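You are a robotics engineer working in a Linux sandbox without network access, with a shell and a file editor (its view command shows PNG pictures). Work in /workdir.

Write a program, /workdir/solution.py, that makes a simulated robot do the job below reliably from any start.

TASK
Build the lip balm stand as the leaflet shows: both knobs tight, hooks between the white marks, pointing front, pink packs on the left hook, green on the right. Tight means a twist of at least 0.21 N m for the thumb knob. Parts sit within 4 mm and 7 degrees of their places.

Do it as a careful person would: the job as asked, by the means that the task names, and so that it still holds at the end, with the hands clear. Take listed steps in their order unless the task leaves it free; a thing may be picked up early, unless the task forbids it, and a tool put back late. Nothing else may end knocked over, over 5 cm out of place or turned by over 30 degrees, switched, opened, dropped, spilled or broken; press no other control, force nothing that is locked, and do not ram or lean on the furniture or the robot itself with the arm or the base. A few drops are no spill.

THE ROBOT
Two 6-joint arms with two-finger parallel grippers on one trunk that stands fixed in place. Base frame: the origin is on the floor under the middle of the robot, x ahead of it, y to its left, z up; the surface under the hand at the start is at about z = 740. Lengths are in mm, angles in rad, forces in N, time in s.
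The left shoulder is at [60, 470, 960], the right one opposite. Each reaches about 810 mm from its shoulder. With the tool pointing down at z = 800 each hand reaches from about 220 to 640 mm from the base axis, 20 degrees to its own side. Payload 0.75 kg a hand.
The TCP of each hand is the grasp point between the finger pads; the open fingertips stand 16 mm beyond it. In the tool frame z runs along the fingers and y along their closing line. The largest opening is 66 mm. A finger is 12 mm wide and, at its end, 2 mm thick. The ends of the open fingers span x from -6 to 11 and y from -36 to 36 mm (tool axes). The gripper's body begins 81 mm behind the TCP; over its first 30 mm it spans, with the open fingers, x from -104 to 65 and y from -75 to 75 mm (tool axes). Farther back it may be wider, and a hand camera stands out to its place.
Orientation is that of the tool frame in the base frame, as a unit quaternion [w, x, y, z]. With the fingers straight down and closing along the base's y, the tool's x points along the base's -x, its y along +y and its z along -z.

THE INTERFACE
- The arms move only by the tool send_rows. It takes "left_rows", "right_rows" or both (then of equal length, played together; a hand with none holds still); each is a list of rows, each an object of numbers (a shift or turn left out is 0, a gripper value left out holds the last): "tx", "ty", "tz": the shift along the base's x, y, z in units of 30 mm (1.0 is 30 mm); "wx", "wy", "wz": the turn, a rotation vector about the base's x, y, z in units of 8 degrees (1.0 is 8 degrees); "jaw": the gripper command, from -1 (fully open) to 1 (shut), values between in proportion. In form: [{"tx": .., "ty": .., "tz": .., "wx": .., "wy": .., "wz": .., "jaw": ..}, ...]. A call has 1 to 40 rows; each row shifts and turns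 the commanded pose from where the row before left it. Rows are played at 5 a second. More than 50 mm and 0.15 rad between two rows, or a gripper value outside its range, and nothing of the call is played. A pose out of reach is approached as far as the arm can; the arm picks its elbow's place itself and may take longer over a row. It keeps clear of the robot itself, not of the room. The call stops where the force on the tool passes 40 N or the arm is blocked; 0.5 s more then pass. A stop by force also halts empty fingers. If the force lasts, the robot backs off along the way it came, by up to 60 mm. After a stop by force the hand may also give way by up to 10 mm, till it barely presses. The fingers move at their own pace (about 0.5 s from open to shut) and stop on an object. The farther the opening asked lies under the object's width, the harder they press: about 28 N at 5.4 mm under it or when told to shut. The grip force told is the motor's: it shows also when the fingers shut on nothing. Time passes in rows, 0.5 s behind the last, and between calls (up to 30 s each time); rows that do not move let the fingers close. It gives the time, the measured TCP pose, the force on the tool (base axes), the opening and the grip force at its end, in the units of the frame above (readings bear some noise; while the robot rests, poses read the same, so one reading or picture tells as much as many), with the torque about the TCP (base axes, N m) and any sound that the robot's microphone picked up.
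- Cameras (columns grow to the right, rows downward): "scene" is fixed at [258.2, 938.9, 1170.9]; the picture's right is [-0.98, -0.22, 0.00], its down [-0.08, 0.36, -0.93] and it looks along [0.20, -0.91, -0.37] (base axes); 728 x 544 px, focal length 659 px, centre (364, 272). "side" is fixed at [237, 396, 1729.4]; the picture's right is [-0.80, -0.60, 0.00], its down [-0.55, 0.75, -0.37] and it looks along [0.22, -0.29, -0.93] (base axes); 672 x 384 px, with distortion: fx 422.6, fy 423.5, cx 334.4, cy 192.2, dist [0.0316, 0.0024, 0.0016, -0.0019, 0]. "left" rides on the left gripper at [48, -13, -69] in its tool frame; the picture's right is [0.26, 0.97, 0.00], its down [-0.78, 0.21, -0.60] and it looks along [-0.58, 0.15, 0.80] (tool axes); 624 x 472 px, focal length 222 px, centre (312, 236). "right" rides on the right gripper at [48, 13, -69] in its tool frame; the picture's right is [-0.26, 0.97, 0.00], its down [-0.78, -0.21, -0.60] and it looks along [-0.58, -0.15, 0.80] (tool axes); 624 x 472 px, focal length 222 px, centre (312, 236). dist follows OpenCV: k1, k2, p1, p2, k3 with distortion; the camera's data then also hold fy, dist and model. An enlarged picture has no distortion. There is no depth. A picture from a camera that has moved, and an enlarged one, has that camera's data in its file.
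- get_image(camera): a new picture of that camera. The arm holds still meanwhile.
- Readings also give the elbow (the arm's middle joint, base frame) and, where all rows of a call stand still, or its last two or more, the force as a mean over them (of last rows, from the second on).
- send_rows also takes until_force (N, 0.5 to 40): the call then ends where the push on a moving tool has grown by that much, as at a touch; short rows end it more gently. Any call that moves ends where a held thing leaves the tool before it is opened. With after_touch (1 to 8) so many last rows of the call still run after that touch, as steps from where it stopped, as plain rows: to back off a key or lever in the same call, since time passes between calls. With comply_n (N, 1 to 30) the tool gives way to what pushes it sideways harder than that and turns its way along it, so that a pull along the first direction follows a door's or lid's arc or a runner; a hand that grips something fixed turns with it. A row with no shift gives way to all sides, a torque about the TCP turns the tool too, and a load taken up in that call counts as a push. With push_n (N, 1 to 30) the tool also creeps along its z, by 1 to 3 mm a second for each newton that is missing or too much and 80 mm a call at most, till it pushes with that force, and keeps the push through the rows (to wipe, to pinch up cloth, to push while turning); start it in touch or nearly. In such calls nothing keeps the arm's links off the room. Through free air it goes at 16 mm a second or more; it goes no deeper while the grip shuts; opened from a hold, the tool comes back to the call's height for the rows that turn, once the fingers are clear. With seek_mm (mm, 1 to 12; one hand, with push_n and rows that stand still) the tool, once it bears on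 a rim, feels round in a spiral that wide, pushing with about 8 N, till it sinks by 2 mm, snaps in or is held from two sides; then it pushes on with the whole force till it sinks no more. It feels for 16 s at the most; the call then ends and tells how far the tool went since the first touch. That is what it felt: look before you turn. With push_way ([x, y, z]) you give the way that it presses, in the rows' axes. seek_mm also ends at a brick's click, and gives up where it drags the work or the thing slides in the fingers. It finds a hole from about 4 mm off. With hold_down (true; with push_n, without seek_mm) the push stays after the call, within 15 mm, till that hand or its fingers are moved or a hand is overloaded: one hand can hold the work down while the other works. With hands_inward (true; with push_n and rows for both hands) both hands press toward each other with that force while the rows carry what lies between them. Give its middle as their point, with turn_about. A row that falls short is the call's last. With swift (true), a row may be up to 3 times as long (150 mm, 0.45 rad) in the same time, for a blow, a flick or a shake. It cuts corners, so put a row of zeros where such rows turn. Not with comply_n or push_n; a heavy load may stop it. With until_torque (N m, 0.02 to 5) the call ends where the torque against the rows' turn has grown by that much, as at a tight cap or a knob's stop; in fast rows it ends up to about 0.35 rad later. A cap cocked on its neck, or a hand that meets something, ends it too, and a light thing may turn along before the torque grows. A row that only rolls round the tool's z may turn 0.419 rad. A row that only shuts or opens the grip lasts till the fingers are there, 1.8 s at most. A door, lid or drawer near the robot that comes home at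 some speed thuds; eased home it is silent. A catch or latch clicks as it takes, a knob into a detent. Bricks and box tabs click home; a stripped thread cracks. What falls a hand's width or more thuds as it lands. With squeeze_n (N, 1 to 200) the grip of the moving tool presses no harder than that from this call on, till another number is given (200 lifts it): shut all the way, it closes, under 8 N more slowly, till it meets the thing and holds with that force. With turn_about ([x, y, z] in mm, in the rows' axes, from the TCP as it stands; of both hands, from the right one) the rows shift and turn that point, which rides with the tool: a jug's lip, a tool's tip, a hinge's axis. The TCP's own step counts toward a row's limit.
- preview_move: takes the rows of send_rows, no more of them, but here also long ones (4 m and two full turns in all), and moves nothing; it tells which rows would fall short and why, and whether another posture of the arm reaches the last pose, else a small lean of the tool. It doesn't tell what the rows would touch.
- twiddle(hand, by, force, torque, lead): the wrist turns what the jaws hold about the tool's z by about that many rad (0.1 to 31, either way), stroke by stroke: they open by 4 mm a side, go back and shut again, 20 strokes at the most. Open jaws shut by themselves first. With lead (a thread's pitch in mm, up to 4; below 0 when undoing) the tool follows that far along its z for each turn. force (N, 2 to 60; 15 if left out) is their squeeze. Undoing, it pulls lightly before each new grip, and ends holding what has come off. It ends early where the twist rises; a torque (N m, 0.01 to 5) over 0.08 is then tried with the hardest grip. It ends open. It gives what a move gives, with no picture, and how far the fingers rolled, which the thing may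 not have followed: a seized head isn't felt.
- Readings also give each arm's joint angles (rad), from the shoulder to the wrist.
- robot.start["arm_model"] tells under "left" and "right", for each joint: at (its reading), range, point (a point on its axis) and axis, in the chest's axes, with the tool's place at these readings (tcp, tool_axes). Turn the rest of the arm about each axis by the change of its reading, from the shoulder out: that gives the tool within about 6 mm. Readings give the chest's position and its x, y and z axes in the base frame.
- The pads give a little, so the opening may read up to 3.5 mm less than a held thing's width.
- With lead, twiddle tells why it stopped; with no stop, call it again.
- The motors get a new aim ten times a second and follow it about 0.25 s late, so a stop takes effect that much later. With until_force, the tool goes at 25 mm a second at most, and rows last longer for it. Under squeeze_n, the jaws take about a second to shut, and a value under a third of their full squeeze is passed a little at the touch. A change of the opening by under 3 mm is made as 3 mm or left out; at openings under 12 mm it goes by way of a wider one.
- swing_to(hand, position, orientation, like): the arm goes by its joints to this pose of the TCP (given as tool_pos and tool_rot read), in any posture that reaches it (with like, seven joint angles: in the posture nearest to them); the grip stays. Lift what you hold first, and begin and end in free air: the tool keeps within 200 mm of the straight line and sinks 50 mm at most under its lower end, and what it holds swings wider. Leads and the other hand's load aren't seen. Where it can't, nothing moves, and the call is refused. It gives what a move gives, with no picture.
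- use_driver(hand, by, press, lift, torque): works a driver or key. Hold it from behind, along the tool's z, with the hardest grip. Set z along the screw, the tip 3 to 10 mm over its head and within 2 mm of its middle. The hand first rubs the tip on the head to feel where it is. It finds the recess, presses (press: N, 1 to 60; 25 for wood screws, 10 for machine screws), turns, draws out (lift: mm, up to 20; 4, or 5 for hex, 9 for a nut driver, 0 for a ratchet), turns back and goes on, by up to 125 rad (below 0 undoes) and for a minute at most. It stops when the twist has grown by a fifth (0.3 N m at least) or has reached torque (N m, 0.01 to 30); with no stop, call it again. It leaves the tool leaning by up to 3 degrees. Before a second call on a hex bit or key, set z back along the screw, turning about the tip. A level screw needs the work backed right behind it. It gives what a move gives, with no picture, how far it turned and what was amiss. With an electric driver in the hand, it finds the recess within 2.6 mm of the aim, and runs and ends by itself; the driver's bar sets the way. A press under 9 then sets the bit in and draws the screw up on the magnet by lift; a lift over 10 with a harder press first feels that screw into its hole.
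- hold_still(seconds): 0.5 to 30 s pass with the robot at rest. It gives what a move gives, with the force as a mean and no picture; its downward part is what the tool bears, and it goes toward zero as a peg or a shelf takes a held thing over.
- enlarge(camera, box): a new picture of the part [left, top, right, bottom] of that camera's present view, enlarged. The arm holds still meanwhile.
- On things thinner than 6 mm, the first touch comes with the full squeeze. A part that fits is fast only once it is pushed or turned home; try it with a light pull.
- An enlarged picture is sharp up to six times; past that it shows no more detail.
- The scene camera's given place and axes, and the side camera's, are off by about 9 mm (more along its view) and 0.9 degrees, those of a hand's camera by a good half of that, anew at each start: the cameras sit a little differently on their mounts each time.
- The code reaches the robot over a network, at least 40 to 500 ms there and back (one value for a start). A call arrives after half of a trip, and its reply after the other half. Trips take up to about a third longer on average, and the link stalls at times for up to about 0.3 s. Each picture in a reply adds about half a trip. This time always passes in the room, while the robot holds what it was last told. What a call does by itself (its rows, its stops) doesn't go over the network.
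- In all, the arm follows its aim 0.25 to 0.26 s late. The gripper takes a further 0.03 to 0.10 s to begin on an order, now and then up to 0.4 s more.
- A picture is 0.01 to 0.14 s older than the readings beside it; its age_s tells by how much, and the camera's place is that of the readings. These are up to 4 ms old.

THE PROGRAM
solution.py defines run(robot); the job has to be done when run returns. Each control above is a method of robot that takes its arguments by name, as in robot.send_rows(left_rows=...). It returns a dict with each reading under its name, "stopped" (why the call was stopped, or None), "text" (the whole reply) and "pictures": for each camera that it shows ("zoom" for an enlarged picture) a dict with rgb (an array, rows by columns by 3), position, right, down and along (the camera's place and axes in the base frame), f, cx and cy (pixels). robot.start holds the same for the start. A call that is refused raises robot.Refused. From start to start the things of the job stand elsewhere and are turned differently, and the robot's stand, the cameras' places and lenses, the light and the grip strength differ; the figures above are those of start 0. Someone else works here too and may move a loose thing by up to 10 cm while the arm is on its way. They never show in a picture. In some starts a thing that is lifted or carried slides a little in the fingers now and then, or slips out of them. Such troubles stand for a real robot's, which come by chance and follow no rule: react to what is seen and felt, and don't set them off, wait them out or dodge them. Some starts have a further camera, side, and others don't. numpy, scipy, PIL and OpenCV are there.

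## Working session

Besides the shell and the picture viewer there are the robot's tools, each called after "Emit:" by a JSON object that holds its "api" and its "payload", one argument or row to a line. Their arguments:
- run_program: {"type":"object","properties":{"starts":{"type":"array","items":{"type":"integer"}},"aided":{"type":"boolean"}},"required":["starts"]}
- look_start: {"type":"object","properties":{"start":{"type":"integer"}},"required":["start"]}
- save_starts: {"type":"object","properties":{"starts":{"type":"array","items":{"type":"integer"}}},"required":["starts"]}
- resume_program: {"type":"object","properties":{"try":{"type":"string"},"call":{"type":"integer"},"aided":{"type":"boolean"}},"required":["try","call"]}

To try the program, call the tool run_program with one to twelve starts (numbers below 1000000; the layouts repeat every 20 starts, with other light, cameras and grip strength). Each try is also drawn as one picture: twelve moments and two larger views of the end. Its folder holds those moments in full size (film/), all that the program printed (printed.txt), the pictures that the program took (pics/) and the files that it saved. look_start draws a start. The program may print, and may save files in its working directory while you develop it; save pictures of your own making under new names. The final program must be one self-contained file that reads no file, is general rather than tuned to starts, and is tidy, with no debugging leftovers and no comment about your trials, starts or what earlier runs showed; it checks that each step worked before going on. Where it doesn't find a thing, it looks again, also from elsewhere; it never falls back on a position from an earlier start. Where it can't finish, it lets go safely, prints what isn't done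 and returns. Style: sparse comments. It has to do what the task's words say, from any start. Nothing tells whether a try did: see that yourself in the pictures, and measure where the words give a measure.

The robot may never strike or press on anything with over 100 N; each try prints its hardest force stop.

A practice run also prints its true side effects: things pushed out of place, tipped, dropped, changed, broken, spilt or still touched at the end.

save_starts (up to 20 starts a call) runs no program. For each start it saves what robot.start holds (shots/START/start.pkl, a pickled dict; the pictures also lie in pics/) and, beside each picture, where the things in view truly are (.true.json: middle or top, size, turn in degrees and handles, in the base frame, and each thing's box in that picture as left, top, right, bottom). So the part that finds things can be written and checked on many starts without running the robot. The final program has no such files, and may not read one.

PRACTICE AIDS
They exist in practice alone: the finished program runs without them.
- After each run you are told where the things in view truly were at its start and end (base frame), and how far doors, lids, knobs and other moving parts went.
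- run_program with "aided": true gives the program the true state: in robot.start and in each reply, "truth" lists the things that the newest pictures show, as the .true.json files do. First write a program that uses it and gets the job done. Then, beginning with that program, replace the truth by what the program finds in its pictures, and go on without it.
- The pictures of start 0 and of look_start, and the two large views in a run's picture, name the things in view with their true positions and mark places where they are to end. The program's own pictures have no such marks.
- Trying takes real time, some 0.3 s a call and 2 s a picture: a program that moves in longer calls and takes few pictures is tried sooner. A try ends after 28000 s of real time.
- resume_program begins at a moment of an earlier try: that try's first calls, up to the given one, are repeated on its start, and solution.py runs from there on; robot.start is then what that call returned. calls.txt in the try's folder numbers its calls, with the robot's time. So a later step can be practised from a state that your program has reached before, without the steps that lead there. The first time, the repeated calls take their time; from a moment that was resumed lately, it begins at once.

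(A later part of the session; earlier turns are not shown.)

```bash
cd /workdir; cat src/i_job.py src/j_main.py
```

```text
from g_plan import *

# ---------------------------------------------------------------- handling the parts

CREEP = 2.9
WOBBLE = [0, 0, 0, 0.008, 0.008, 0.005]


def tolerance(across, up, tilt, turn):
    return [across, across, up, tilt * DEG, tilt * DEG, turn * DEG]


def around(point, size):
    return point + size * CUBE


def outline(*bodies):
    return np.concatenate([apply(body.pose, body.shape.corners) for body in bodies])


class Hands:
    """The skills. Each raises Trouble if it doesn't come off."""

    def __init__(self, world):
        self.world, self.planner = world, Planner(world)

    def opening(self, arm, part, tool, width):
        """The widest useful opening that the neighbours leave room for."""
        blocks, spares = self.world.blocks([part]), np.array([16, 13, 10, 8, 6])
        rooms = np.array([block_gap(moved_balls(tool, arm.finger_balls(width + spare)), blocks) for spare in spares])
        return width + spares[np.argmax(rooms >= np.minimum(rooms[-1], spares / 2) - 0.5)]

    def grasp(self, arm, part, grip):
        world = self.world
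        giver = part.parent if part.parent in world.arms else None
        world.travel(arm, arm.solve(part.pose @ grip.entry @ BACK), self.opening(arm, part, part.pose @ grip.entry, grip.span))
        for back in (-18, -4):
            near = around(apply(part.pose @ grip.entry, PAD), 18)
            points = near if back > -10 and part.kind in ("post", "bar") else np.r_[near, outline(part)]
            if not giver:
                part.loosen(LYING, part.shape.middle)
            world.survey(part, arm, points, tolerance(1.2, 1.2, 2.5, 2.5), None if giver else world.other(arm), 1)
            if not arm.line(part.pose @ grip.entry @ shift(0, 0, back), 6):
                raise Trouble("something is in the way to the " + part.kind)
            arm.settle(part.pose @ grip.entry @ shift(0, 0, back))
        arm.settle(part.pose @ grip.entry, rounds=2)
        off = gap(np.eye(4), inverse(arm.pose @ shift(PAD)) @ part.pose @ grip.entry @ shift(PAD)) * [1, 0, 1, 0, 1, 0]
        arm.grip(0)
        if not max(0.4 * grip.width, grip.width - 4.5) < arm.width < grip.span + 3:
            raise Trouble("the %s wasn't caught" % part.kind)
        if part.parent and not giver:
            part.parent.loosen(2 * LYING)
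        askew = 1 + (grip.span > grip.width)
        part.place(arm, nudge(shift(PAD), off) @ inverse(grip.pose @ shift(PAD)), askew * IN_HAND, apply(grip.pose, PAD))
        arm.load, arm.holding = part, min(arm.width, grip.width)
        if giver:
            self.release(giver)

    def release(self, arm):
        arm.load = None
        arm.grip(arm.width + 11)
        arm.line(arm.pose @ BACK, 7)

    def fetch(self, part, ways):
        """Gets the part into a hand and to the start of one of the ways; gives that way's number."""
        world = self.world
        for _ in range(5):
            plan = self.planner.plan(part, ways)
            if plan is None:
                break
            arm = plan.arm
            if arm.load is not part:
                self.grasp(arm, part, plan.grip)
                arm.line(LIFT @ arm.pose, 6)
            elif not plan.second:
                way = self.planner.putting(arm, part, ways, self.planner.held(part))[1][0]
                world.travel(arm, arm.solve(ways[way][0] @ inverse(part.seat)))
                return way
            if plan.second:
                world.travel(arm, arm.solve(plan.meeting @ plan.grip.pose))
                world.survey(part, arm, outline(part), tolerance(2, 2, 3, 3), None, 0)
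                self.grasp(world.other(arm), part, plan.second)
        raise Trouble("no way to handle the " + part.kind)

    def align(self, part, target, seat, point, points, tolerances, also=()):
        """Brings the held part to a pose in the target's frame, checked by sight."""
        world, arm = self.world, part.parent
        for look in range(3):
            world.survey(part, target, points, tolerances, world.other(arm), 1 if look else 3, also)
            miss = gap(part.pose @ shift(point), target.pose @ seat @ shift(point))
            if norm(miss[:3]) < 2.5 and norm(miss[3:]) < 1.2 * DEG and look:
                return
            tool = target.pose @ seat @ inverse(part.seat)
            if norm(gap(arm.pose, tool)[:3]) > 6:
                arm.line(tool, 6)
            arm.settle(tool, apply(part.seat, point))

    def height(self, part, target, seat):
        return apply(inverse(target.pose @ seat), part.pose[:3, 3])[2]

    def sink(self, part, target, seat, rim, stir=1.8):
        """Lowers the held part past a rim that lies this high over its seat, stirring if it catches there."""
        arm = part.parent

        def tool(*offset):
            return target.pose @ seat @ shift(*offset) @ inverse(part.seat)

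        arm.line(tool(0, 0, rim - 6), 2)
        for radius in (0.6 * stir, stir, 1.5 * stir):
            if self.height(part, target, seat) < rim - 3.5:
                break
            turns = np.linspace(0, 4 * np.pi, 17)
            ring = [tool(radius * np.cos(a), radius * np.sin(a), rim - 3) for a in turns] + [tool(0, 0, rim - 6)]
            arm.drive(arm.solve(np.array(ring)), force=-4 * Z, point=part.seat[:3, 3])
        if self.height(part, target, seat) > rim - 3.5:
            arm.line(tool(0, 0, rim + 6), 3)
            part.loosen(SLIP / 2, apply(inverse(part.seat), PAD))
            return False
        arm.line(tool(0, 0, -2), 3)
        return True

    def leave(self, part, place, sigmas, point=0 * Z, rise=0.0):
        """Lets go of a part that now rests at its place."""
        arm, place.part = part.parent, part
        part.place(place.on.part, shift(0, 0, rise) @ place.seat, sigmas, point)
        self.release(arm)

    def set_post(self, post, place, seat):
        world, foot = self.world, place.on.part
        mouth = apply(foot.pose @ seat, 36 * Z)
        world.survey(post, foot, np.r_[outline(post), around(mouth, 20)], tolerance(1.5, 1.5, 0.7, 2), world.other(post.parent))
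        for _ in range(4):
            self.align(post, foot, shift(0, 0, 41) @ seat, 0 * Z, around(mouth + 8 * Z, 24), tolerance(0.6, 1, 1, 1.5))
            if self.sink(post, foot, seat, 36):
                return self.leave(post, place, [0.3, 0.3, 1, 0.012, 0.012, 0.02], 20 * Z)
        raise Trouble("the post doesn't go into its socket")

    def set_bar(self, bar, place, seat):
        world, foot, posts = self.world, place.on.part, self.world.all("post")
        studs = np.concatenate([around(apply(post.pose, 224 * Z), 25) for post in posts])
        world.survey(bar, foot, np.r_[studs, outline(bar)], tolerance(1, 1.5, 1, 1), world.other(bar.parent), 3, posts)
        for _ in range(4):
            self.align(bar, foot, shift(0, 0, 38) @ seat, 0 * Z, studs, tolerance(0.6, 1, 1, 0.4), posts)
            sunk = self.sink(bar, foot, seat, 33)
            self.steady()
            if sunk:
                return self.leave(bar, place, [2, 2, 1, 0.01, 0.01, 0.012])
        raise Trouble("the bar doesn't go onto the studs")

    def set_knob(self, knob, place, seat):
        post, seat = place.on.part, shift(0, 0, 7.9) @ seat
        for _ in range(4):
            top = around(apply(post.pose, 224 * Z), 28)
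            self.align(knob, post, shift(0, 0, 10) @ seat, 0 * Z, top, tolerance(0.5, 1, 2, 1e3), self.world.all("bar"))
            sunk = self.sink(knob, post, seat, 6)
            self.steady()
            if sunk:
                return self.leave(knob, place, [0.3, 0.3, 1.5, 0.01, 0.01, 0.001], rise=7.9)
        raise Trouble("the knob doesn't go onto its stud")

    def thread_left(self, knob, post, watcher):
        """How far the knob has yet to turn before it meets the bar."""
        world, points = self.world, around(knob.pose[:3, 3] + 5 * Z, 28)
        knob.loosen([0, 0, 0.5, 0, 0, 0])
        post.loosen(WOBBLE)
        world.survey(knob, post, points, tolerance(1, 0.2, 3, 1e3), watcher, 2, world.all("bar"))
        return (knob.seat[2, 3] - BAR_Z + FLOOR_Z) / LEAD

    def tighten(self, knob, post):
        """Runs the knob down in long strokes, then in short ones till it has twice stood up to the twist."""
        world = self.world
        arm, grips = self.planner.stroke(knob, knob.pose)
        if arm is None:
            raise Trouble("no way to turn the knob")
        upright = -grips[0][2, 2]
        stride, swift = (3, dict(swift=True)) if upright > 0.99 else (1, {})
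        arm.ahead = arm.solve(knob.pose @ grips[::3])
        world.travel(arm, arm.solve(knob.pose @ grips[0] @ BACK), 43)
        world.survey(knob, arm, around(knob.pose[:3, 3], 40), tolerance(1, 1, 1e3, 1e3), world.other(arm), 1, [post])
        arm.line(knob.pose @ grips[0], 6)
        left, stops, crept, unseen, stalled = self.thread_left(knob, post, world.other(arm)), 0, 0, 0, 0
        while stops < 2 and crept < 6.5:
            arm.settle(knob.pose @ grips[0])
            path = arm.solve(knob.pose @ grips)
            world.make_room(arm, path)
            arm.grip(0)
            if not 26 < arm.width < 34:
                raise Trouble("the knob wasn't caught")
            if left > CREEP:
                path = path[:int((left - CREEP + 0.8) / STROKE_STEP) + 1]
                arm.drive(path[::-stride][::-1], force=-3 * Z, **swift)
            else:
                path = path[:7]
                for q in np.linspace(path[0], path[-1], 12)[1:]:
                    if not arm.drive([q]) or arm.twist > max(0.2, 0.36 * upright):
                        stops += arm.twist > max(0.2, 0.36 * upright)
                        break
            done = np.argmin(np.abs(path - arm.q).max(1))
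            arm.drive([arm.q])
            arm.grip(43)
            arm.drive(path[:done + 1:stride][::-1], **swift)
            arm.learn()
            turned = done * STROKE_STEP
            crept, unseen = crept + turned * (left <= CREEP), unseen + turned
            knob.local, left = shift(0, 0, -LEAD * min(turned, max(left, 0))) @ knob.local, left - turned
            if unseen > 4 or left < 6:
                hoped, left = left, self.thread_left(knob, post, world.other(arm))
                stalled, unseen = (stalled + unseen) * (left > hoped + 0.6 * unseen and left > CREEP), 0
            if stalled > 14:
                raise Trouble("the knob doesn't run down")
        arm.ahead = []
        arm.line(arm.pose @ BACK, 7)

    def steady(self):
        """The stand's top has some play, so it may lie elsewhere after a touch."""
        for body in self.world.all("post", "bar"):
            if body.parent in self.world.all("foot"):
                body.loosen(WOBBLE if body.kind == "post" else [1.5, 1.5, 0.1, 0.008, 0.002, 0.008])

    def set_hook(self, hook, place, seat):
        world, bar = self.world, place.on.part
        world.survey(hook, bar, outline(hook, bar), tolerance(1.5, 1.5, 1, 0.6), world.other(hook.parent))
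        for _ in range(4):
            self.align(hook, bar, shift(0, -0.4, 23) @ seat, -17 * Z, around(apply(bar.pose @ seat, 8 * Z), 30), tolerance(0.5, 1, 1.5, 1))
            sunk = self.sink(hook, bar, seat, 16, stir=2.5)
            self.steady()
            if sunk:
                return self.slide_hook(hook, place)
        raise Trouble("the hook doesn't go onto the bar")

    def slide_hook(self, hook, place):
        """Centres the held hook between its marks and lets go."""
        world, bar, arm = self.world, place.on.part, hook.parent
        for _ in range(4):
            hook.loosen(SLIP / 3, apply(inverse(hook.seat), PAD))
            world.survey(hook, bar, around(hook.pose[:3, 3], 35), tolerance(0.5, 1, 3, 3), world.other(arm), 1)
            miss = apply(inverse(bar.pose @ place.seat), hook.pose[:3, 3])
            if abs(miss[0]) < 1.2 and miss[2] < 2:
                break
            arm.settle(bar.pose @ place.seat @ shift(0, 0, 1) @ inverse(hook.seat), hook.seat[:3, 3], tolerance=0.7)
            self.steady()
        self.leave(hook, place, [1.5, 0.2, 1.5, 0.03, 0.01, 0.01])
        self.steady()

    def set_pack(self, pack, place, seat):
        world, arm, hook = self.world, pack.parent, place.on.part
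        way = [shift(0, -7, 0) @ place.way[1], *place.way[1:]]
        world.survey(pack, hook, outline(pack, hook), tolerance(1.5, 1.5, 1.5, 2), world.other(arm), 3, [hook.parent])
        self.align(pack, hook, way[0], HOLE, around(apply(hook.pose @ way[1], HOLE), 35), tolerance(0.7, 0.7, 2, 2))
        self.thread(pack, hook, way)
        self.slide_pack(pack, place)

    def thread(self, pack, hook, way):
        arm, path = pack.parent, [pose for a, b in zip(way, way[1:]) for pose in between(a, b, 3)]
        path = arm.solve(hook.pose @ np.array(path) @ inverse(pack.seat))
        self.world.make_room(arm, path)
        arm.drive(path)

    def slide_pack(self, pack, place):
        """Brings the held pack, which is on the rod, to its depth and lets go."""
        world, arm, hook = self.world, pack.parent, place.on.part
        goal = shift(0, 0, 1.5) @ place.seat
        for look in range(4):
            pack.loosen(SLIP / (3 if look else 1), apply(inverse(pack.seat), PAD))
            self.steady()
            world.survey(pack, hook, outline(pack, hook), tolerance(0.8, 1, 2, 2), world.other(arm), 1, [hook.parent])
            miss = gap(goal @ shift(HOLE), inverse(hook.pose) @ pack.pose @ shift(HOLE))
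            if norm(miss[:3]) > 12 and not look:
                raise Trouble("the pack hasn't gone onto the rod")
            if (np.abs(miss) < [2, 1.2, 2.5, 0.06, 0.08, 0.045]).all():
                break
            arm.settle(hook.pose @ goal @ inverse(pack.seat), apply(pack.seat, HOLE), tolerance=0.8)
        self.leave(pack, place, [1.5, 2, 0.7, 0.05, 0.03, 0.06], HOLE)

    def drag(self, foot, arm, grip, poses, way):
        """Draws the foot along by a socket or post that lies loosely between the fingers."""
        world, fork, socket = self.world, grip.pose, apply(grip.pose, PAD)
        world.travel(arm, arm.solve(foot.pose @ fork @ BACK), grip.width + 12)
        world.survey(foot, arm, around(apply(foot.pose, socket), 60), tolerance(2, 2, 3, 3), world.other(arm), 1)
        poses = foot.pose @ inverse(poses[0]) @ poses
        arm.line(poses[0] @ fork, 6)
        arm.settle(poses[0] @ fork, tolerance=2)
        arm.grip(grip.width)
        poses = np.array([poses[0]] * 4 + [pose for a, b in zip(poses, poses[1:]) for pose in between(a, b, 5)] + [poses[-1]] * 3)
        path = arm.solve(poses @ fork)
        world.make_room(arm, path)
        arm.drive(path, force=np.minimum(2.0 * np.arange(1, len(path) + 1), 10)[:, None] * (poses[:, :3, :3] @ way))
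        here = arm.q
        arm.drive([here] * 4, grip.width + 12, force=np.array([[6], [3], [0], [0]]) * (poses[-1, :3, :3] @ way))
        reached = poses[np.argmin(norm(apply(poses, socket) - apply(arm.pose_at(here), PAD)))]
        foot.place(None, reached, LYING * [6, 6, 1, 1, 1, 8], socket)
        self.steady()
        arm.line(arm.pose @ BACK, 7)
        world.survey(foot, arm, outline(foot), tolerance(2, 2, 2, 1), world.other(arm), 2)
from i_job import *

# ---------------------------------------------------------------- the job

ATTEMPTS = 7


class Job:
    def __init__(self, robot):
        self.world = World(robot)
        self.hands = Hands(self.world)
        self.planner = self.hands.planner
        self.base, self.steps = leaflet_steps()
        self.places = sum(self.steps, [])

    def spares(self, kind):
        """The parts of this kind that aren't mounted; one that is in a hand comes first and alone."""
        loose = [part for part in self.world.all(kind) if not any(place.part is part for place in self.places)]
        return [part for part in loose if part.parent in self.world.arms] or loose

    def cost(self, part, place):
        plan = self.planner.plan(part, place.ways(self.base.part.pose))
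        return plan.cost if plan else 40

    def choose(self, places):
        """The place to fill next and its part, with an eye on the step's other place."""
        loads, options = [arm.load for arm in self.world.arms if arm.load], []
        for place in places:
            for part in self.spares(place.kind):
                cost, kept = self.cost(part, place) - 100 * (part in loads), (part.parent, part.local)
                part.parent, part.local, place.part = self.base.part, place.nominal, part
                for other in places:
                    if other is not place and not loads:
                        cost += 0.9 * min([self.cost(spare, other) for spare in self.spares(other.kind)], default=0)
                (part.parent, part.local), place.part = kept, None
                options.append((cost, part, place))
        if not options:
            raise Trouble("a part for the %s can't be found" % places[0].name)
        return min(options, key=lambda option: option[0])[1:]

    def arrange_foot(self, places):
        """Draws the foot round till the hands can get at these places."""
        foot = self.base.part
        for _ in range(8):
            if any(arm.load for arm in self.world.arms) or all(self.planner.reaches(place, foot) for place in places):
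                return
            pull = self.planner.drag(foot)
            if pull is None:
                return
            self.hands.drag(foot, *pull)

    def mount(self, part, place):
        hands, ways = self.hands, place.ways(self.base.part.pose)
        seat = place.seat @ place.turn(hands.fetch(part, ways))
        skill = dict(post=hands.set_post, bar=hands.set_bar, knob=hands.set_knob, hook=hands.set_hook).get(place.kind, hands.set_pack)
        skill(part, place, seat)

    def misfit(self, place):
        """Looks how far a mounted part is from its seat."""
        world, part, support = self.world, place.part, place.on.part
        point = HOLE * (part.kind in ("pink", "green"))
        watcher = min(world.arms, key=lambda arm: norm(arm.pose[:3, 3] - part.pose[:3, 3]))
        self.hands.steady()
        world.survey(part, support, np.r_[outline(part), around(apply(part.pose, point), 30)], tolerance(0.9, 0.9, 2, 2.5), watcher, 2,
                     [support.parent] * bool(support.parent))
        return gap(place.seat @ shift(point), part.seat @ shift(point))

    def finish(self, place):
        """Tightens, or checks and corrects, a part that has been put in its place."""
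        part = place.part
        if place.kind == "knob":
            self.hands.tighten(part, place.on.part)
        else:
            miss = self.misfit(place)
            if not (np.abs(miss) < LIMITS[place.kind]).all():
                return self.correct(place)
        place.done = True

    def correct(self, place):
        part, place.part = place.part, None
        if place.kind in ("post", "bar"):
            return
        plan = self.planner.plan(part, [[place.on.part.pose @ place.seat]])
        if plan is None or plan.second:
            place.part, place.done = part, True
            return
        self.hands.grasp(plan.arm, part, plan.grip)
        (self.hands.slide_hook if place.kind == "hook" else self.hands.slide_pack)(part, place)

    def advance(self):
        """Does the next thing that the leaflet asks for."""
        step = next(step for step in self.steps if not all(place.done for place in step))
        waiting = [place for place in step if not place.done]
        begun = [place for place in waiting if place.part]
        if begun:
            return self.finish(begun[0])
        self.arrange_foot(waiting + (self.steps[4] if step is self.steps[3] else []))
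        self.mount(*self.choose(waiting))

    def withdraw(self, arm):
        """Frees the hand from whatever it was doing."""
        world, part, arm.ahead = self.world, arm.load, []
        if not part:
            arm.grip(max(arm.width + 11, 20))
            if world.clearance(arm, arm.width)(arm.q[None])[0] < 15:
                arm.line(arm.pose @ BACK, 7)
            return
        for place in self.places:
            if place.kind == part.kind and not place.part and place.on.part:
                way, here = place.on.part.pose @ place.way, part.pose
                k = np.argmin(norm(way[:, :3, 3] - here[:3, 3]))
                if norm(way[k, :3, 3] - here[:3, 3]) < 30:
                    for pose in way[:max(k, 1)][::-1]:
                        arm.line(frame(here[:3, :3], pose[:3, 3]) @ inverse(part.seat), 4)

    def recover(self, trouble):
        world = self.world
        for arm in world.arms:
            self.withdraw(arm)
        for arm in world.arms:
            if not arm.load and not world.parked(arm):
                world.park(arm)
        self.take_stock()
        for place in self.places:
            if place.part not in world.things:
                place.part, place.done = None, False

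    def run(self):
        for arm in self.world.arms:
            self.world.gauge_fingers(arm)
        self.take_stock()
        self.base.part = self.world.all("foot")[0]
        self.world.furnish()
        best, failures, trouble = 0, 0, None
        while failures < ATTEMPTS and not all(place.done for place in self.places):
            try:
                if trouble:
                    last, trouble = trouble, None
                    self.recover(last)
                self.advance()
            except Trouble as new:
                print("Trying again:", new)
                trouble, failures = new, failures + 1
            progress = sum(place.done for place in self.places)
            if progress > best:
                best, failures = progress, 0
        for arm in self.world.arms:
            self.world.park(arm)
        print("Not done: " + ", ".join(place.name for place in self.places if not place.done) if failures >= ATTEMPTS else "The stand is built.")


PACK_LIMITS = [3.5, 2.8, 3, 6 * DEG, 6 * DEG, 5.5 * DEG]
LIMITS = dict(post=[3, 3, 3.5, 0.07, 0.07, 0.2], bar=[8, 8, 3.5, 0.1, 0.04, 0.1], hook=[2.6, 3, 3, 0.1, 0.1, 0.1], pink=PACK_LIMITS, green=PACK_LIMITS)
```

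```bash
cd /workdir; cat dev/run.py dev/tools.py dev/feas.py; cat dev/ev.sh dev/seg.sh dev/show.py; cat solution.py; cat tmp/lay.py
```

```text
"""dev wrapper: logging, overlays, checkpoints"""
from tools import *
import tools,traceback,functools,f_world,d_vision,e_arm,i_job
LOG=open('log.txt','w'); os.makedirs('dbg',exist_ok=True); S=dict(rec=None,pic=0,t=0,base=0); T0=time.process_time(); SERVO=[]
def log(*a): print(f"[{S['rec'].n if S['rec'] else 0} t{S['t']:.0f} c{time.process_time()-T0:.0f}]",*a,file=LOG,flush=True)
def mm(d): return '['+' '.join(f'{v:.1f}' for v in d[:3])+' | '+' '.join(f'{v/DEG:.1f}' for v in d[3:])+']'
def wrapm(cls,name,after):
    f=getattr(cls,name)
    @functools.wraps(f)
    def g(s,*a,**k):
        r=f(s,*a,**k); after(s,r,*a,**k); return r
    setattr(cls,name,g)
def _call(w,r,name,**k):
    S['t']=r.get('time',S['t'])
    if r.get('stopped') or 'out of reach' in r['text']: log('STOP',name,r.get('stopped'),r['text'][-200:].replace('\n',' ') if not r.get('stopped') else '')
    for l in r['text'].split('\n'):
        if 'sound' in l or 'heard' in l: log('SOUND',l)
    if name=='send_rows':
        for a in w.arms:
            if a.hand+'_rows' in k: SERVO.append((a.hand,a.q,a.chain.solve(a.aim),a.sense.copy(),r[a.hand+'_ft_force'],r[a.hand+'_torque'],a.sag(a.q),len(k[a.hand+'_rows']),S['rec'].n))
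wrapm(World,'call',_call)
def _snap(w,p,camera,*a,**k): S['pic']+=1; p.number=S['pic']; p.im=p.rgb[...,::-1].copy(); cv2.imwrite(f'dbg/{p.number}.jpg',p.im)
wrapm(World,'snap',_snap)
def _run(m,r,*a,**k):
    p,b=m.pairs[0]
    if not hasattr(p,'number') or m.count<14 or getattr(m,'quiet',False): return
    x=m.belief.x+m.basis@m.z; rel=lambda x:inverse(p.camera.state(x)[0])@b.state(x)[0]@shift(b.shape.middle)
    log(f'  pic{p.number} {p.camera.name} x{p.f/p.camera.lens.f:.1f} {b.kind} q{m.quality:.2f} n{m.count} z{norm(m.z):.1f} d{mm(gap(rel(m.belief.x),rel(x)))}')
    draw(m.marks,{id(p):p.im}); cv2.imwrite(f'dbg/{p.number}.jpg',p.im)
wrapm(Match,'run',_run)
wrapm(Arm,'settle',lambda a,r,M,point=PAD,*x,**k:log(' settle',a.hand,mm(gap(M@shift(point),a.pose@shift(point)))))
wrapm(Arm,'grip',lambda a,r,w,**k:log(' grip',a.hand,round(w,1),'->',a.width))
wrapm(World,'travel',lambda w,r,a,goal,*x,**k:log(' travel',a.hand,a.pose[:3,3].round(),'err',mm(gap(a.pose_at(goal),a.pose))))
wrapm(World,'park',lambda w,r,a:log(' park',a.hand))
def _survey(w,r,a,b,points,tol,*x,**k):
    J=w.doubt(a,b,points.mean(0),np.ones(6)); log(' survey',a.kind,'sigma',mm(np.sqrt(np.diag(J@w.belief.P@J.T))))
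wrapm(World,'survey',_survey)
def _plan(p,r,part,ways):
    f=lambda g:f"at{apply(g.pose,PAD).round()} z{g.entry[:3,2].round(1)} y{g.entry[:3,1].round(1)}"
    if sys._getframe(2).f_code.co_name!='cost': log('plan',part.kind,None if r is None else f'{r.cost:.1f} {r.arm.hand} {f(r.grip)}'+(f' -> {f(r.second)} H{r.meeting[:3,3].round()}' if r.second else ''))
wrapm(Planner,'plan',_plan)
def where(M): return f'{M[:3,3].round(1)} {np.degrees(np.arctan2(M[1,0],M[0,0])):.1f}'
wrapm(Planner,'drag',lambda p,r,foot:log('DRAG',where(foot.pose),r and (r[0].hand,apply(r[1].pose,PAD).round(),r[1].pose[:3,2].round(1),r[3],where(r[2][-1]))))
wrapm(Hands,'drag',lambda h,r,foot,*a:log('DRAGGED',where(foot.pose)))
wrapm(Job,'choose',lambda j,r,places:log('PLACE',r[1].name))
wrapm(Job,'misfit',lambda j,r,place:log('MISFIT',place.name,mm(r)))
_rec=Job.recover
def recover(j,t): log('TROUBLE',t,'|',' < '.join(f.name for f in traceback.extract_tb(t.__traceback__)[::-1] if f.name not in('g','run'))); return _rec(j,t)
Job.recover=recover
_adv=Job.advance
def advance(j):
    n=sum(p.done for p in j.places)
    if n>S.get('n',-1): S['n']=n; save(j,n)
    return _adv(j)
Job.advance=advance
wrapm(Hands,'height',lambda j,r,part,target,seat:log('  at',mm(gap(target.pose@seat,part.pose)),S['rec'].last[part.parent.hand+'_ft_force'] if part.parent in j.world.arms else ''))
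wrapm(Hands,'sink',lambda j,r,part,target,seat,*a,**k:log(' sink',r,mm(gap(target.pose@seat,part.pose))))
wrapm(Hands,'thread_left',lambda j,r,*a:log(f' left {r:.1f} twist',[round(a.twist,2) for a in j.world.arms]))
wrapm(Planner,'stroke',lambda p,r,*a:sys._getframe(2).f_code.co_name=='tighten' and log('stroke',r[0] and (r[0].hand,len(r[1]),r[1][0][:3,2].round(2))))
wrapm(Arm,'drive',lambda a,r,path,*x,**k:len(path)==1 and abs(a.twist)>.12 and log(f'   twist {a.twist:.2f} w{a.width}'))
def truth(job,*names):
    r=job.world.call('get_image',camera='scene')
    for t in r.get('truth') or []:
        if any(n in t['name'] for n in names): log('TRUTH',t['name'],t['centre'],'yaw',t.get('yaw'),'tilt',t.get('tilt'))
def shot(job,cam,points,margin=15):
    c={a.hand:a.camera for a in job.world.arms}.get(cam,job.world.scene); p=job.world.snap(c,points,margin); log('shot',cam,'pic',p.number); return p
def save(job,tag):
    w=job.world; r=w.robot; w.robot=None; h,pl=job.hands,job.planner; job.hands=job.planner=None
    pickle.dump((job,S['rec'].n),open(f'ck_{tag}.pkl','wb')); w.robot=r; job.hands,job.planner=h,pl; log('CHECKPOINT',tag,'call',S['rec'].n)
def load(robot,path):
    job,n=pickle.load(open('/workdir/runs/'+path,'rb')); S['rec']=job.world.robot=Recorder(robot); S['rec'].n=n; job.hands=Hands(job.world); job.planner=job.hands.planner
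    for b in job.world.things: b.shape=SHAPES[b.kind]
    return job
def true_stock(job):
    w=job.world; first=not w.things
    if first: T=S['rec'].start['truth']
    else:
        T={}
        for c in('scene','left','right'):
            for t in w.call('get_image',camera=c).get('truth') or []: T[t['name'],tuple(t['centre'])]=t
        T=list(T.values())
        for t in T:
            k,M=truthpose(t)
            if k and not any(norm(apply(b.pose,b.shape.middle)-t['centre'])<14 for b in w.things): log('TRUTH moved',t['name'],t['centre'],t.get('yaw'),t.get('tilt'),t.get('size'))
    T=things(T)
    if first:
        for n,M in T:
            if n not in('hook','pink','green'): w.add(n,None,M,LYING*[2,2,1,1,1,1])
        if not w.all('rack'): c=max((p.pose@[0,0,112,1] for p in w.all('post')),key=lambda v:v[1]); w.add('rack',None,shift(c[0]-65,c[1]+95,740),LYING*[20,20,1,1,1,1])
        blk=w.all('block')[0]
        for s in(-1,1): w.add('hook',blk,shift(s*42,120,56),[2,.5,.5,.03,.01,.02])
        for n,M in T:
            if n in('pink','green'): w.add(n,blk,inverse(blk.pose)@M,[1.5,1.5,1,.05,.02,.02])
    else:
        for n,M in T:
            if n in('foot','block','bar','post','knob') and M[2,3]<751 and not any(norm(b.pose[:3,3]-M[:3,3])<9 for b in w.all(n)):
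                gone=[b for b in w.all(n) if b.parent is None and not any(k==n and norm(b.pose[:3,3]-N[:3,3])<9 for k,N in T)]
                if gone: gone[0].place(None,M,LYING*[3,3,1,1,1,2]); log('REPLACED',n)
                elif len(w.all(n))<(2 if n in('post','knob') else 1): w.add(n,None,M,LYING*[3,3,1,1,1,2]); log('ADDED',n)
    for c in [a.camera for a in w.arms]+[w.scene]:
        p=w.snap(c,None if c.parent else np.concatenate([apply(b.pose,b.shape.corners) for b in w.things]))
        w.fit(p,*w.all('foot','block','bar','knob'))
def new(robot):
    S['rec']=Recorder(robot); return Job(S['rec'])
def guarded(f):
    def run(robot):
        try: f(robot)
        except Exception: log(traceback.format_exc()); print(traceback.format_exc()[-400:])
        finally: pickle.dump(SERVO,open('servo.pkl','wb'))
    return run

def brief(r): return ' | '.join(l for l in r['text'].split('\n') if not l.startswith(('left_','right_','chest','time')))
"""dev helpers: truth, recording, drawing"""
import sys,pickle,os,time; sys.path.insert(0,'/workdir/src')
from j_main import *
np.set_printoptions(precision=2,suppress=True,linewidth=200)
def campose(p): return frame(rotation(turn_of(np.c_[p['right'],p['down'],p['along']])),p['position'])
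def truthpose(t):
    n=t['name'];c=np.array(t['centre']);R=rotation(Z*t.get('yaw',0)*DEG)
    if n=='stand foot': return 'foot',frame(R,[c[0],c[1],740])
    if n=='cross bar': return 'bar',frame(R,[c[0],c[1],c[2]-10])
    if n=='thumb knob': return 'knob',frame(R,[c[0],c[1],740 if c[2]<755 else c[2]-10.5])
    if n=='parts block': return 'block',frame(R,[c[0],c[1],740])
    if n=='pump rack': return 'rack',frame(np.eye(3),[c[0],c[1],740])
    if n=='square post':
        if t['tilt']>45: R=R@rotation(-X*np.pi/2)
        return 'post',frame(R,c-R@[0,0,112])
    if n=='display hook': return 'hook',frame(R,c+R@[0,44,9])
    if n=='lip balm pack': return 'pack',frame(R,c-R@[0,0,57.5])
    return None,None
def things(truth):
    o=[truthpose(t) for t in truth]; o=[(n,M) for n,M in o if n]; names=[n for n,M in o]
    if 'block' not in names and names.count('pack')==4:
        P=[M for n,M in o if n=='pack']; c=np.mean([M[:3,3] for M in P],0)+P[0][:3,:3]@[0,90,0]; o.append(('block',frame(P[0][:3,:3],[c[0],c[1],740])))
    if 'rack' not in names:
        pu=[t['centre'] for t in truth if t['name']=='lotion pump']
        if pu: o.append(('rack',shift(min(p[0] for p in pu)+75,pu[0][1]+6,740)))
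    blk=[M for n,M in o if n=='block']; out=[]
    for n,M in o:
        if n=='pack':
            if not blk: continue
            c=apply(inverse(blk[0]),M[:3,3]); n='pink' if (c[0]<0)==(c[1]<-90) else 'green'
        out.append((n,M))
    return out
def draw(marks,ims=None):
    ims={} if ims is None else ims
    for m in marks:
        im=ims.setdefault(id(m.picture),m.picture.rgb[...,::-1].copy())
        for x,h in zip(m.pixel,getattr(m,'hits',np.zeros(len(m.pixel)))): cv2.circle(im,tuple(np.round(x*8).astype(int)),8,(0,255,0) if h>.5 else (0,200,255) if h>.2 else (0,0,255),-1,cv2.LINE_AA,3)
    return list(ims.values())
def montage(ims,fn='/workdir/tmp/a.png',n=3,sc=1):
    ims=[cv2.resize(i,(624,472)) for i in ims]; ims=ims+[ims[0]*0]*(-len(ims)%n)
    cv2.imwrite(fn,cv2.resize(np.vstack([np.hstack(ims[i:i+n]) for i in range(0,len(ims),n)]),None,fx=sc,fy=sc,interpolation=cv2.INTER_AREA))
class Recorder:
    """logs every call's text to talk.txt"""
    def __init__(s,robot):
        s._r=robot; s.start=robot.start; s.Refused=robot.Refused; s.n=0; s._f=open('talk.txt','w'); s.truth=robot.start.get('truth'); s.last=None
    def __getattr__(s,name):
        fn=getattr(s._r,name)
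        def call(**k):
            s.n+=1; s._f.write(f"## {s.n} {name} { {a:(len(v) if a.endswith('_rows') else v) for a,v in k.items()} }\n")
            try: r=fn(**k)
            except s.Refused as e: s._f.write(f'REFUSED {e}\n'); s._f.flush(); raise
            if name not in('enlarge','get_image'): s._f.write(r['text']+'\n'); s.last=r
            s._f.flush(); s.truth=r.get('truth') or s.truth
            return r
        return call
from tools import *
sys.path.insert(0,'/workdir/tmp'); os.chdir('/workdir')
from lay import load
class R: pass
def desc(p):
    if p is None: return 'NONE'
    return f"{p.arm.hand[0].upper()}{'>' if p.second else ''}{'r' if p.grip.span!=p.grip.width else ''}{p.cost:.0f}"
def make(i):
    r=R(); r.start=pickle.load(open(f'shots/{i}/start.pkl','rb')); w=World(r)
    for n,M in things(load(i)): w.add(n,None,M,LYING)
    if not w.all('rack'): c=max((p.pose@[0,0,112,1] for p in w.all('post')),key=lambda v:v[1]); w.add('rack',None,shift(c[0]-65,c[1]+95,740),LYING)
    w.furnish(); return w
def one(i):
    w=make(i); t0=time.time(); P=Planner(w); F=w.all('foot')[0].pose; out=[f'{i:2d} {F[0,3]:.0f},{F[1,3]:.0f},{np.degrees(np.arctan2(F[1,0],F[0,0])):.0f}']
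    def do(parts,goals,tag):
        while parts and goals:
            opts=[(P.plan(p,g[0]),p,g) for p in parts for g in goals]; ok=[o for o in opts if o[0]]
            if ok and len(goals)>1:
                g=max(goals,key=lambda g:min([o[0].cost for o in ok if o[2] is g] or [-1])); ok=[o for o in ok if o[2] is g]
            pl,p,g=min(ok,key=lambda o:o[0][0]) if ok else opts[0]
            out.append(tag+":"+desc(pl))
            if not ok:
                gr=P.grips[p.kind]; n=lambda c:int(np.isfinite(c).sum())
                out.append('['+' '.join(f"{a.hand[0]}t{n(P.taking(a,p,gr))}p{n(P.putting(a,p,g[0],gr)[0])}" for a in w.arms)+']')
            p.local=g[0][0][-1]; parts.remove(p); goals.remove(g)
            if tag=='K':
                a,s=P.stroke(p,p.pose); out.append('(none)' if a is None else f'({a.hand[0]}{len(s)}/{np.degrees(np.arccos(-s[0][2,2])):.0f})')
    class L(list):
        __eq__=lambda a,b:a is b
    do(w.all('post'),[L([downward(F@shift(s*98,30,12),48,4)]) for s in(-1,1)],'P')
    do(w.all('bar'),[L([downward(F@shift(0,30,202.3),42,2)])],'B')
    do(w.all('knob'),[L([downward(F@shift(s*98,30,230),14,3)]) for s in(-1,1)],'K')
    do(w.all('hook'),[L([downward(F@shift(s*42,30,222.3),23,1)]) for s in(-1,1)],'H')
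    for d in (28,58):
        for k,s in(('pink',-1),('green',1)):
            ps=[p for p in w.all(k) if p.pose[2,3]<760]; do(ps,[L([onto_rod(F@shift(s*42,30,222.3),d)])],k[0])
    return ' '.join(out)+f' {time.time()-t0:.0f}s'
if __name__=='__main__':
    from multiprocessing import Pool
    with Pool(2) as p:
        for l in p.imap(one,list(map(int,sys.argv[1:])) or range(20)): print(l,flush=True)
#!/bin/bash
# ev.sh RUN [pattern]: events of all starts
for d in /workdir/runs/$1*; do echo "== ${d##*/} $(tail -1 $d/log.txt | cut -d']' -f1)]"; grep -h "${2:-TROUBLE\|STOP\|SOUND\|TRUTH\|DRAG\|sink False\|Error\|REPLACED\|ADDED}" $d/log.txt | cut -c1-${3:-190} | head -${4:-12}; done
#!/bin/bash
# seg.sh RUN from to [exclude] [width]
awk -F'[[ ]' -v a=$2 -v b=$3 '$2>=a && $2<=b' /workdir/runs/$1/log.txt | sed 's/ t[0-9]* c[0-9]*\]/]/; s/  */ /g' | grep -v "${4:-zzzz}" | cut -c1-${5:-120} | uniq
"""show.py RUN pic numbers... -> tmp/a.png"""
import sys,glob,cv2,numpy as np
d=glob.glob(f'/workdir/runs/{sys.argv[1]}*')[0]; ims=[]
for n in sys.argv[2:]:
    im=cv2.resize(cv2.imread(f'{d}/dbg/{n}.jpg'),(560,420),interpolation=cv2.INTER_AREA); im=(255*(im/255.)**.7).astype(np.uint8); cv2.putText(im,n,(5,22),0,.8,(255,0,255),2); ims.append(im)
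n=3 if len(ims)>4 or len(ims)==3 else min(2,len(ims)); ims+=[ims[0]*0]*(-len(ims)%n)
cv2.imwrite('/workdir/tmp/a.png',np.vstack([np.hstack(ims[i:i+n]) for i in range(0,len(ims),n)]))
import sys; sys.path.insert(0,'/workdir/dev')
from run import *
Job.take_stock=true_stock
@guarded
def run(robot):
    new(robot).run()
import sys,pickle,json,glob; sys.path.insert(0,'dev')
import numpy as np,cv2
def load(i):
    T={}
    for f in glob.glob(f'shots/{i}/pics/*.true.json'):
        for t in json.load(open(f))['things']: T[(t['name'],tuple(t['centre']))]=t
    return list(T.values())
if __name__=='__main__':
    ims=[];s=.36
    for i in range(20):
        im=np.full((260,400,3),255,np.uint8); P=lambda x,y:(int((600-y)*s),int((760-x)*s))
        for sy in(470,-470):
            cv2.circle(im,P(60,sy),int(545*s),(200,200,200),1); cv2.circle(im,P(60,sy),int(700*s),(230,230,230),1)
        for t in load(i):
            n=t['name'];c=t['centre'];z=t['size'];a=np.radians(t['yaw']);R=np.array([[np.cos(a),-np.sin(a)],[np.sin(a),np.cos(a)]])
            if n=='square post': z=[16,224]
            col={'stand foot':(0,0,0),'thumb knob':(0,0,255),'square post':(255,0,0),'cross bar':(0,120,0),'parts block':(0,120,200)}.get(n,(150,150,150))
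            q=np.array([[-1,-1],[1,-1],[1,1],[-1,1]])*np.array(z[:2])/2@R.T+c[:2]
            cv2.polylines(im,[np.array([P(*p) for p in q])],True,col,1)
            if n=='stand foot':
                for x in(-98.5,98.5): cv2.circle(im,P(*(R@[x,37]+c[:2])),4,(0,0,0),-1)
                cv2.putText(im,f"{i}: {c[0]:.0f},{c[1]:.0f} {t['yaw']:.0f}",(5,250),0,.5,(0,0,0))
        cv2.rectangle(im,(0,0),(399,259),(0,0,0)); ims.append(im)
    cv2.imwrite('tmp/a.png',np.vstack([np.hstack(ims[i:i+4]) for i in range(0,20,4)]))
    st=pickle.load(open('shots/0/start.pkl','rb')); print(st['arm_model']['left'])
```

```bash
cd /workdir; ls shots/0/pics; ls shots | wc -l; python3 - <<'E'
import cv2,numpy as np
ims=[]
for i in (0,4,13):
    row=[cv2.resize(cv2.imread(f'shots/{i}/pics/'+[f for f in sorted(__import__('os').listdir(f'shots/{i}/pics')) if f.endswith(c+'.png')][0]),(624,472)) for c in('scene','left','right')]
    ims.append(np.hstack(row))
cv2.imwrite('tmp/a.png',np.vstack(ims))
E
```

```text
000_left.json
000_left.png
000_left.true.json
000_right.json
000_right.png
000_right.true.json
000_scene.json
000_scene.png
000_scene.true.json
000_side.json
000_side.png
000_side.true.json
20
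```

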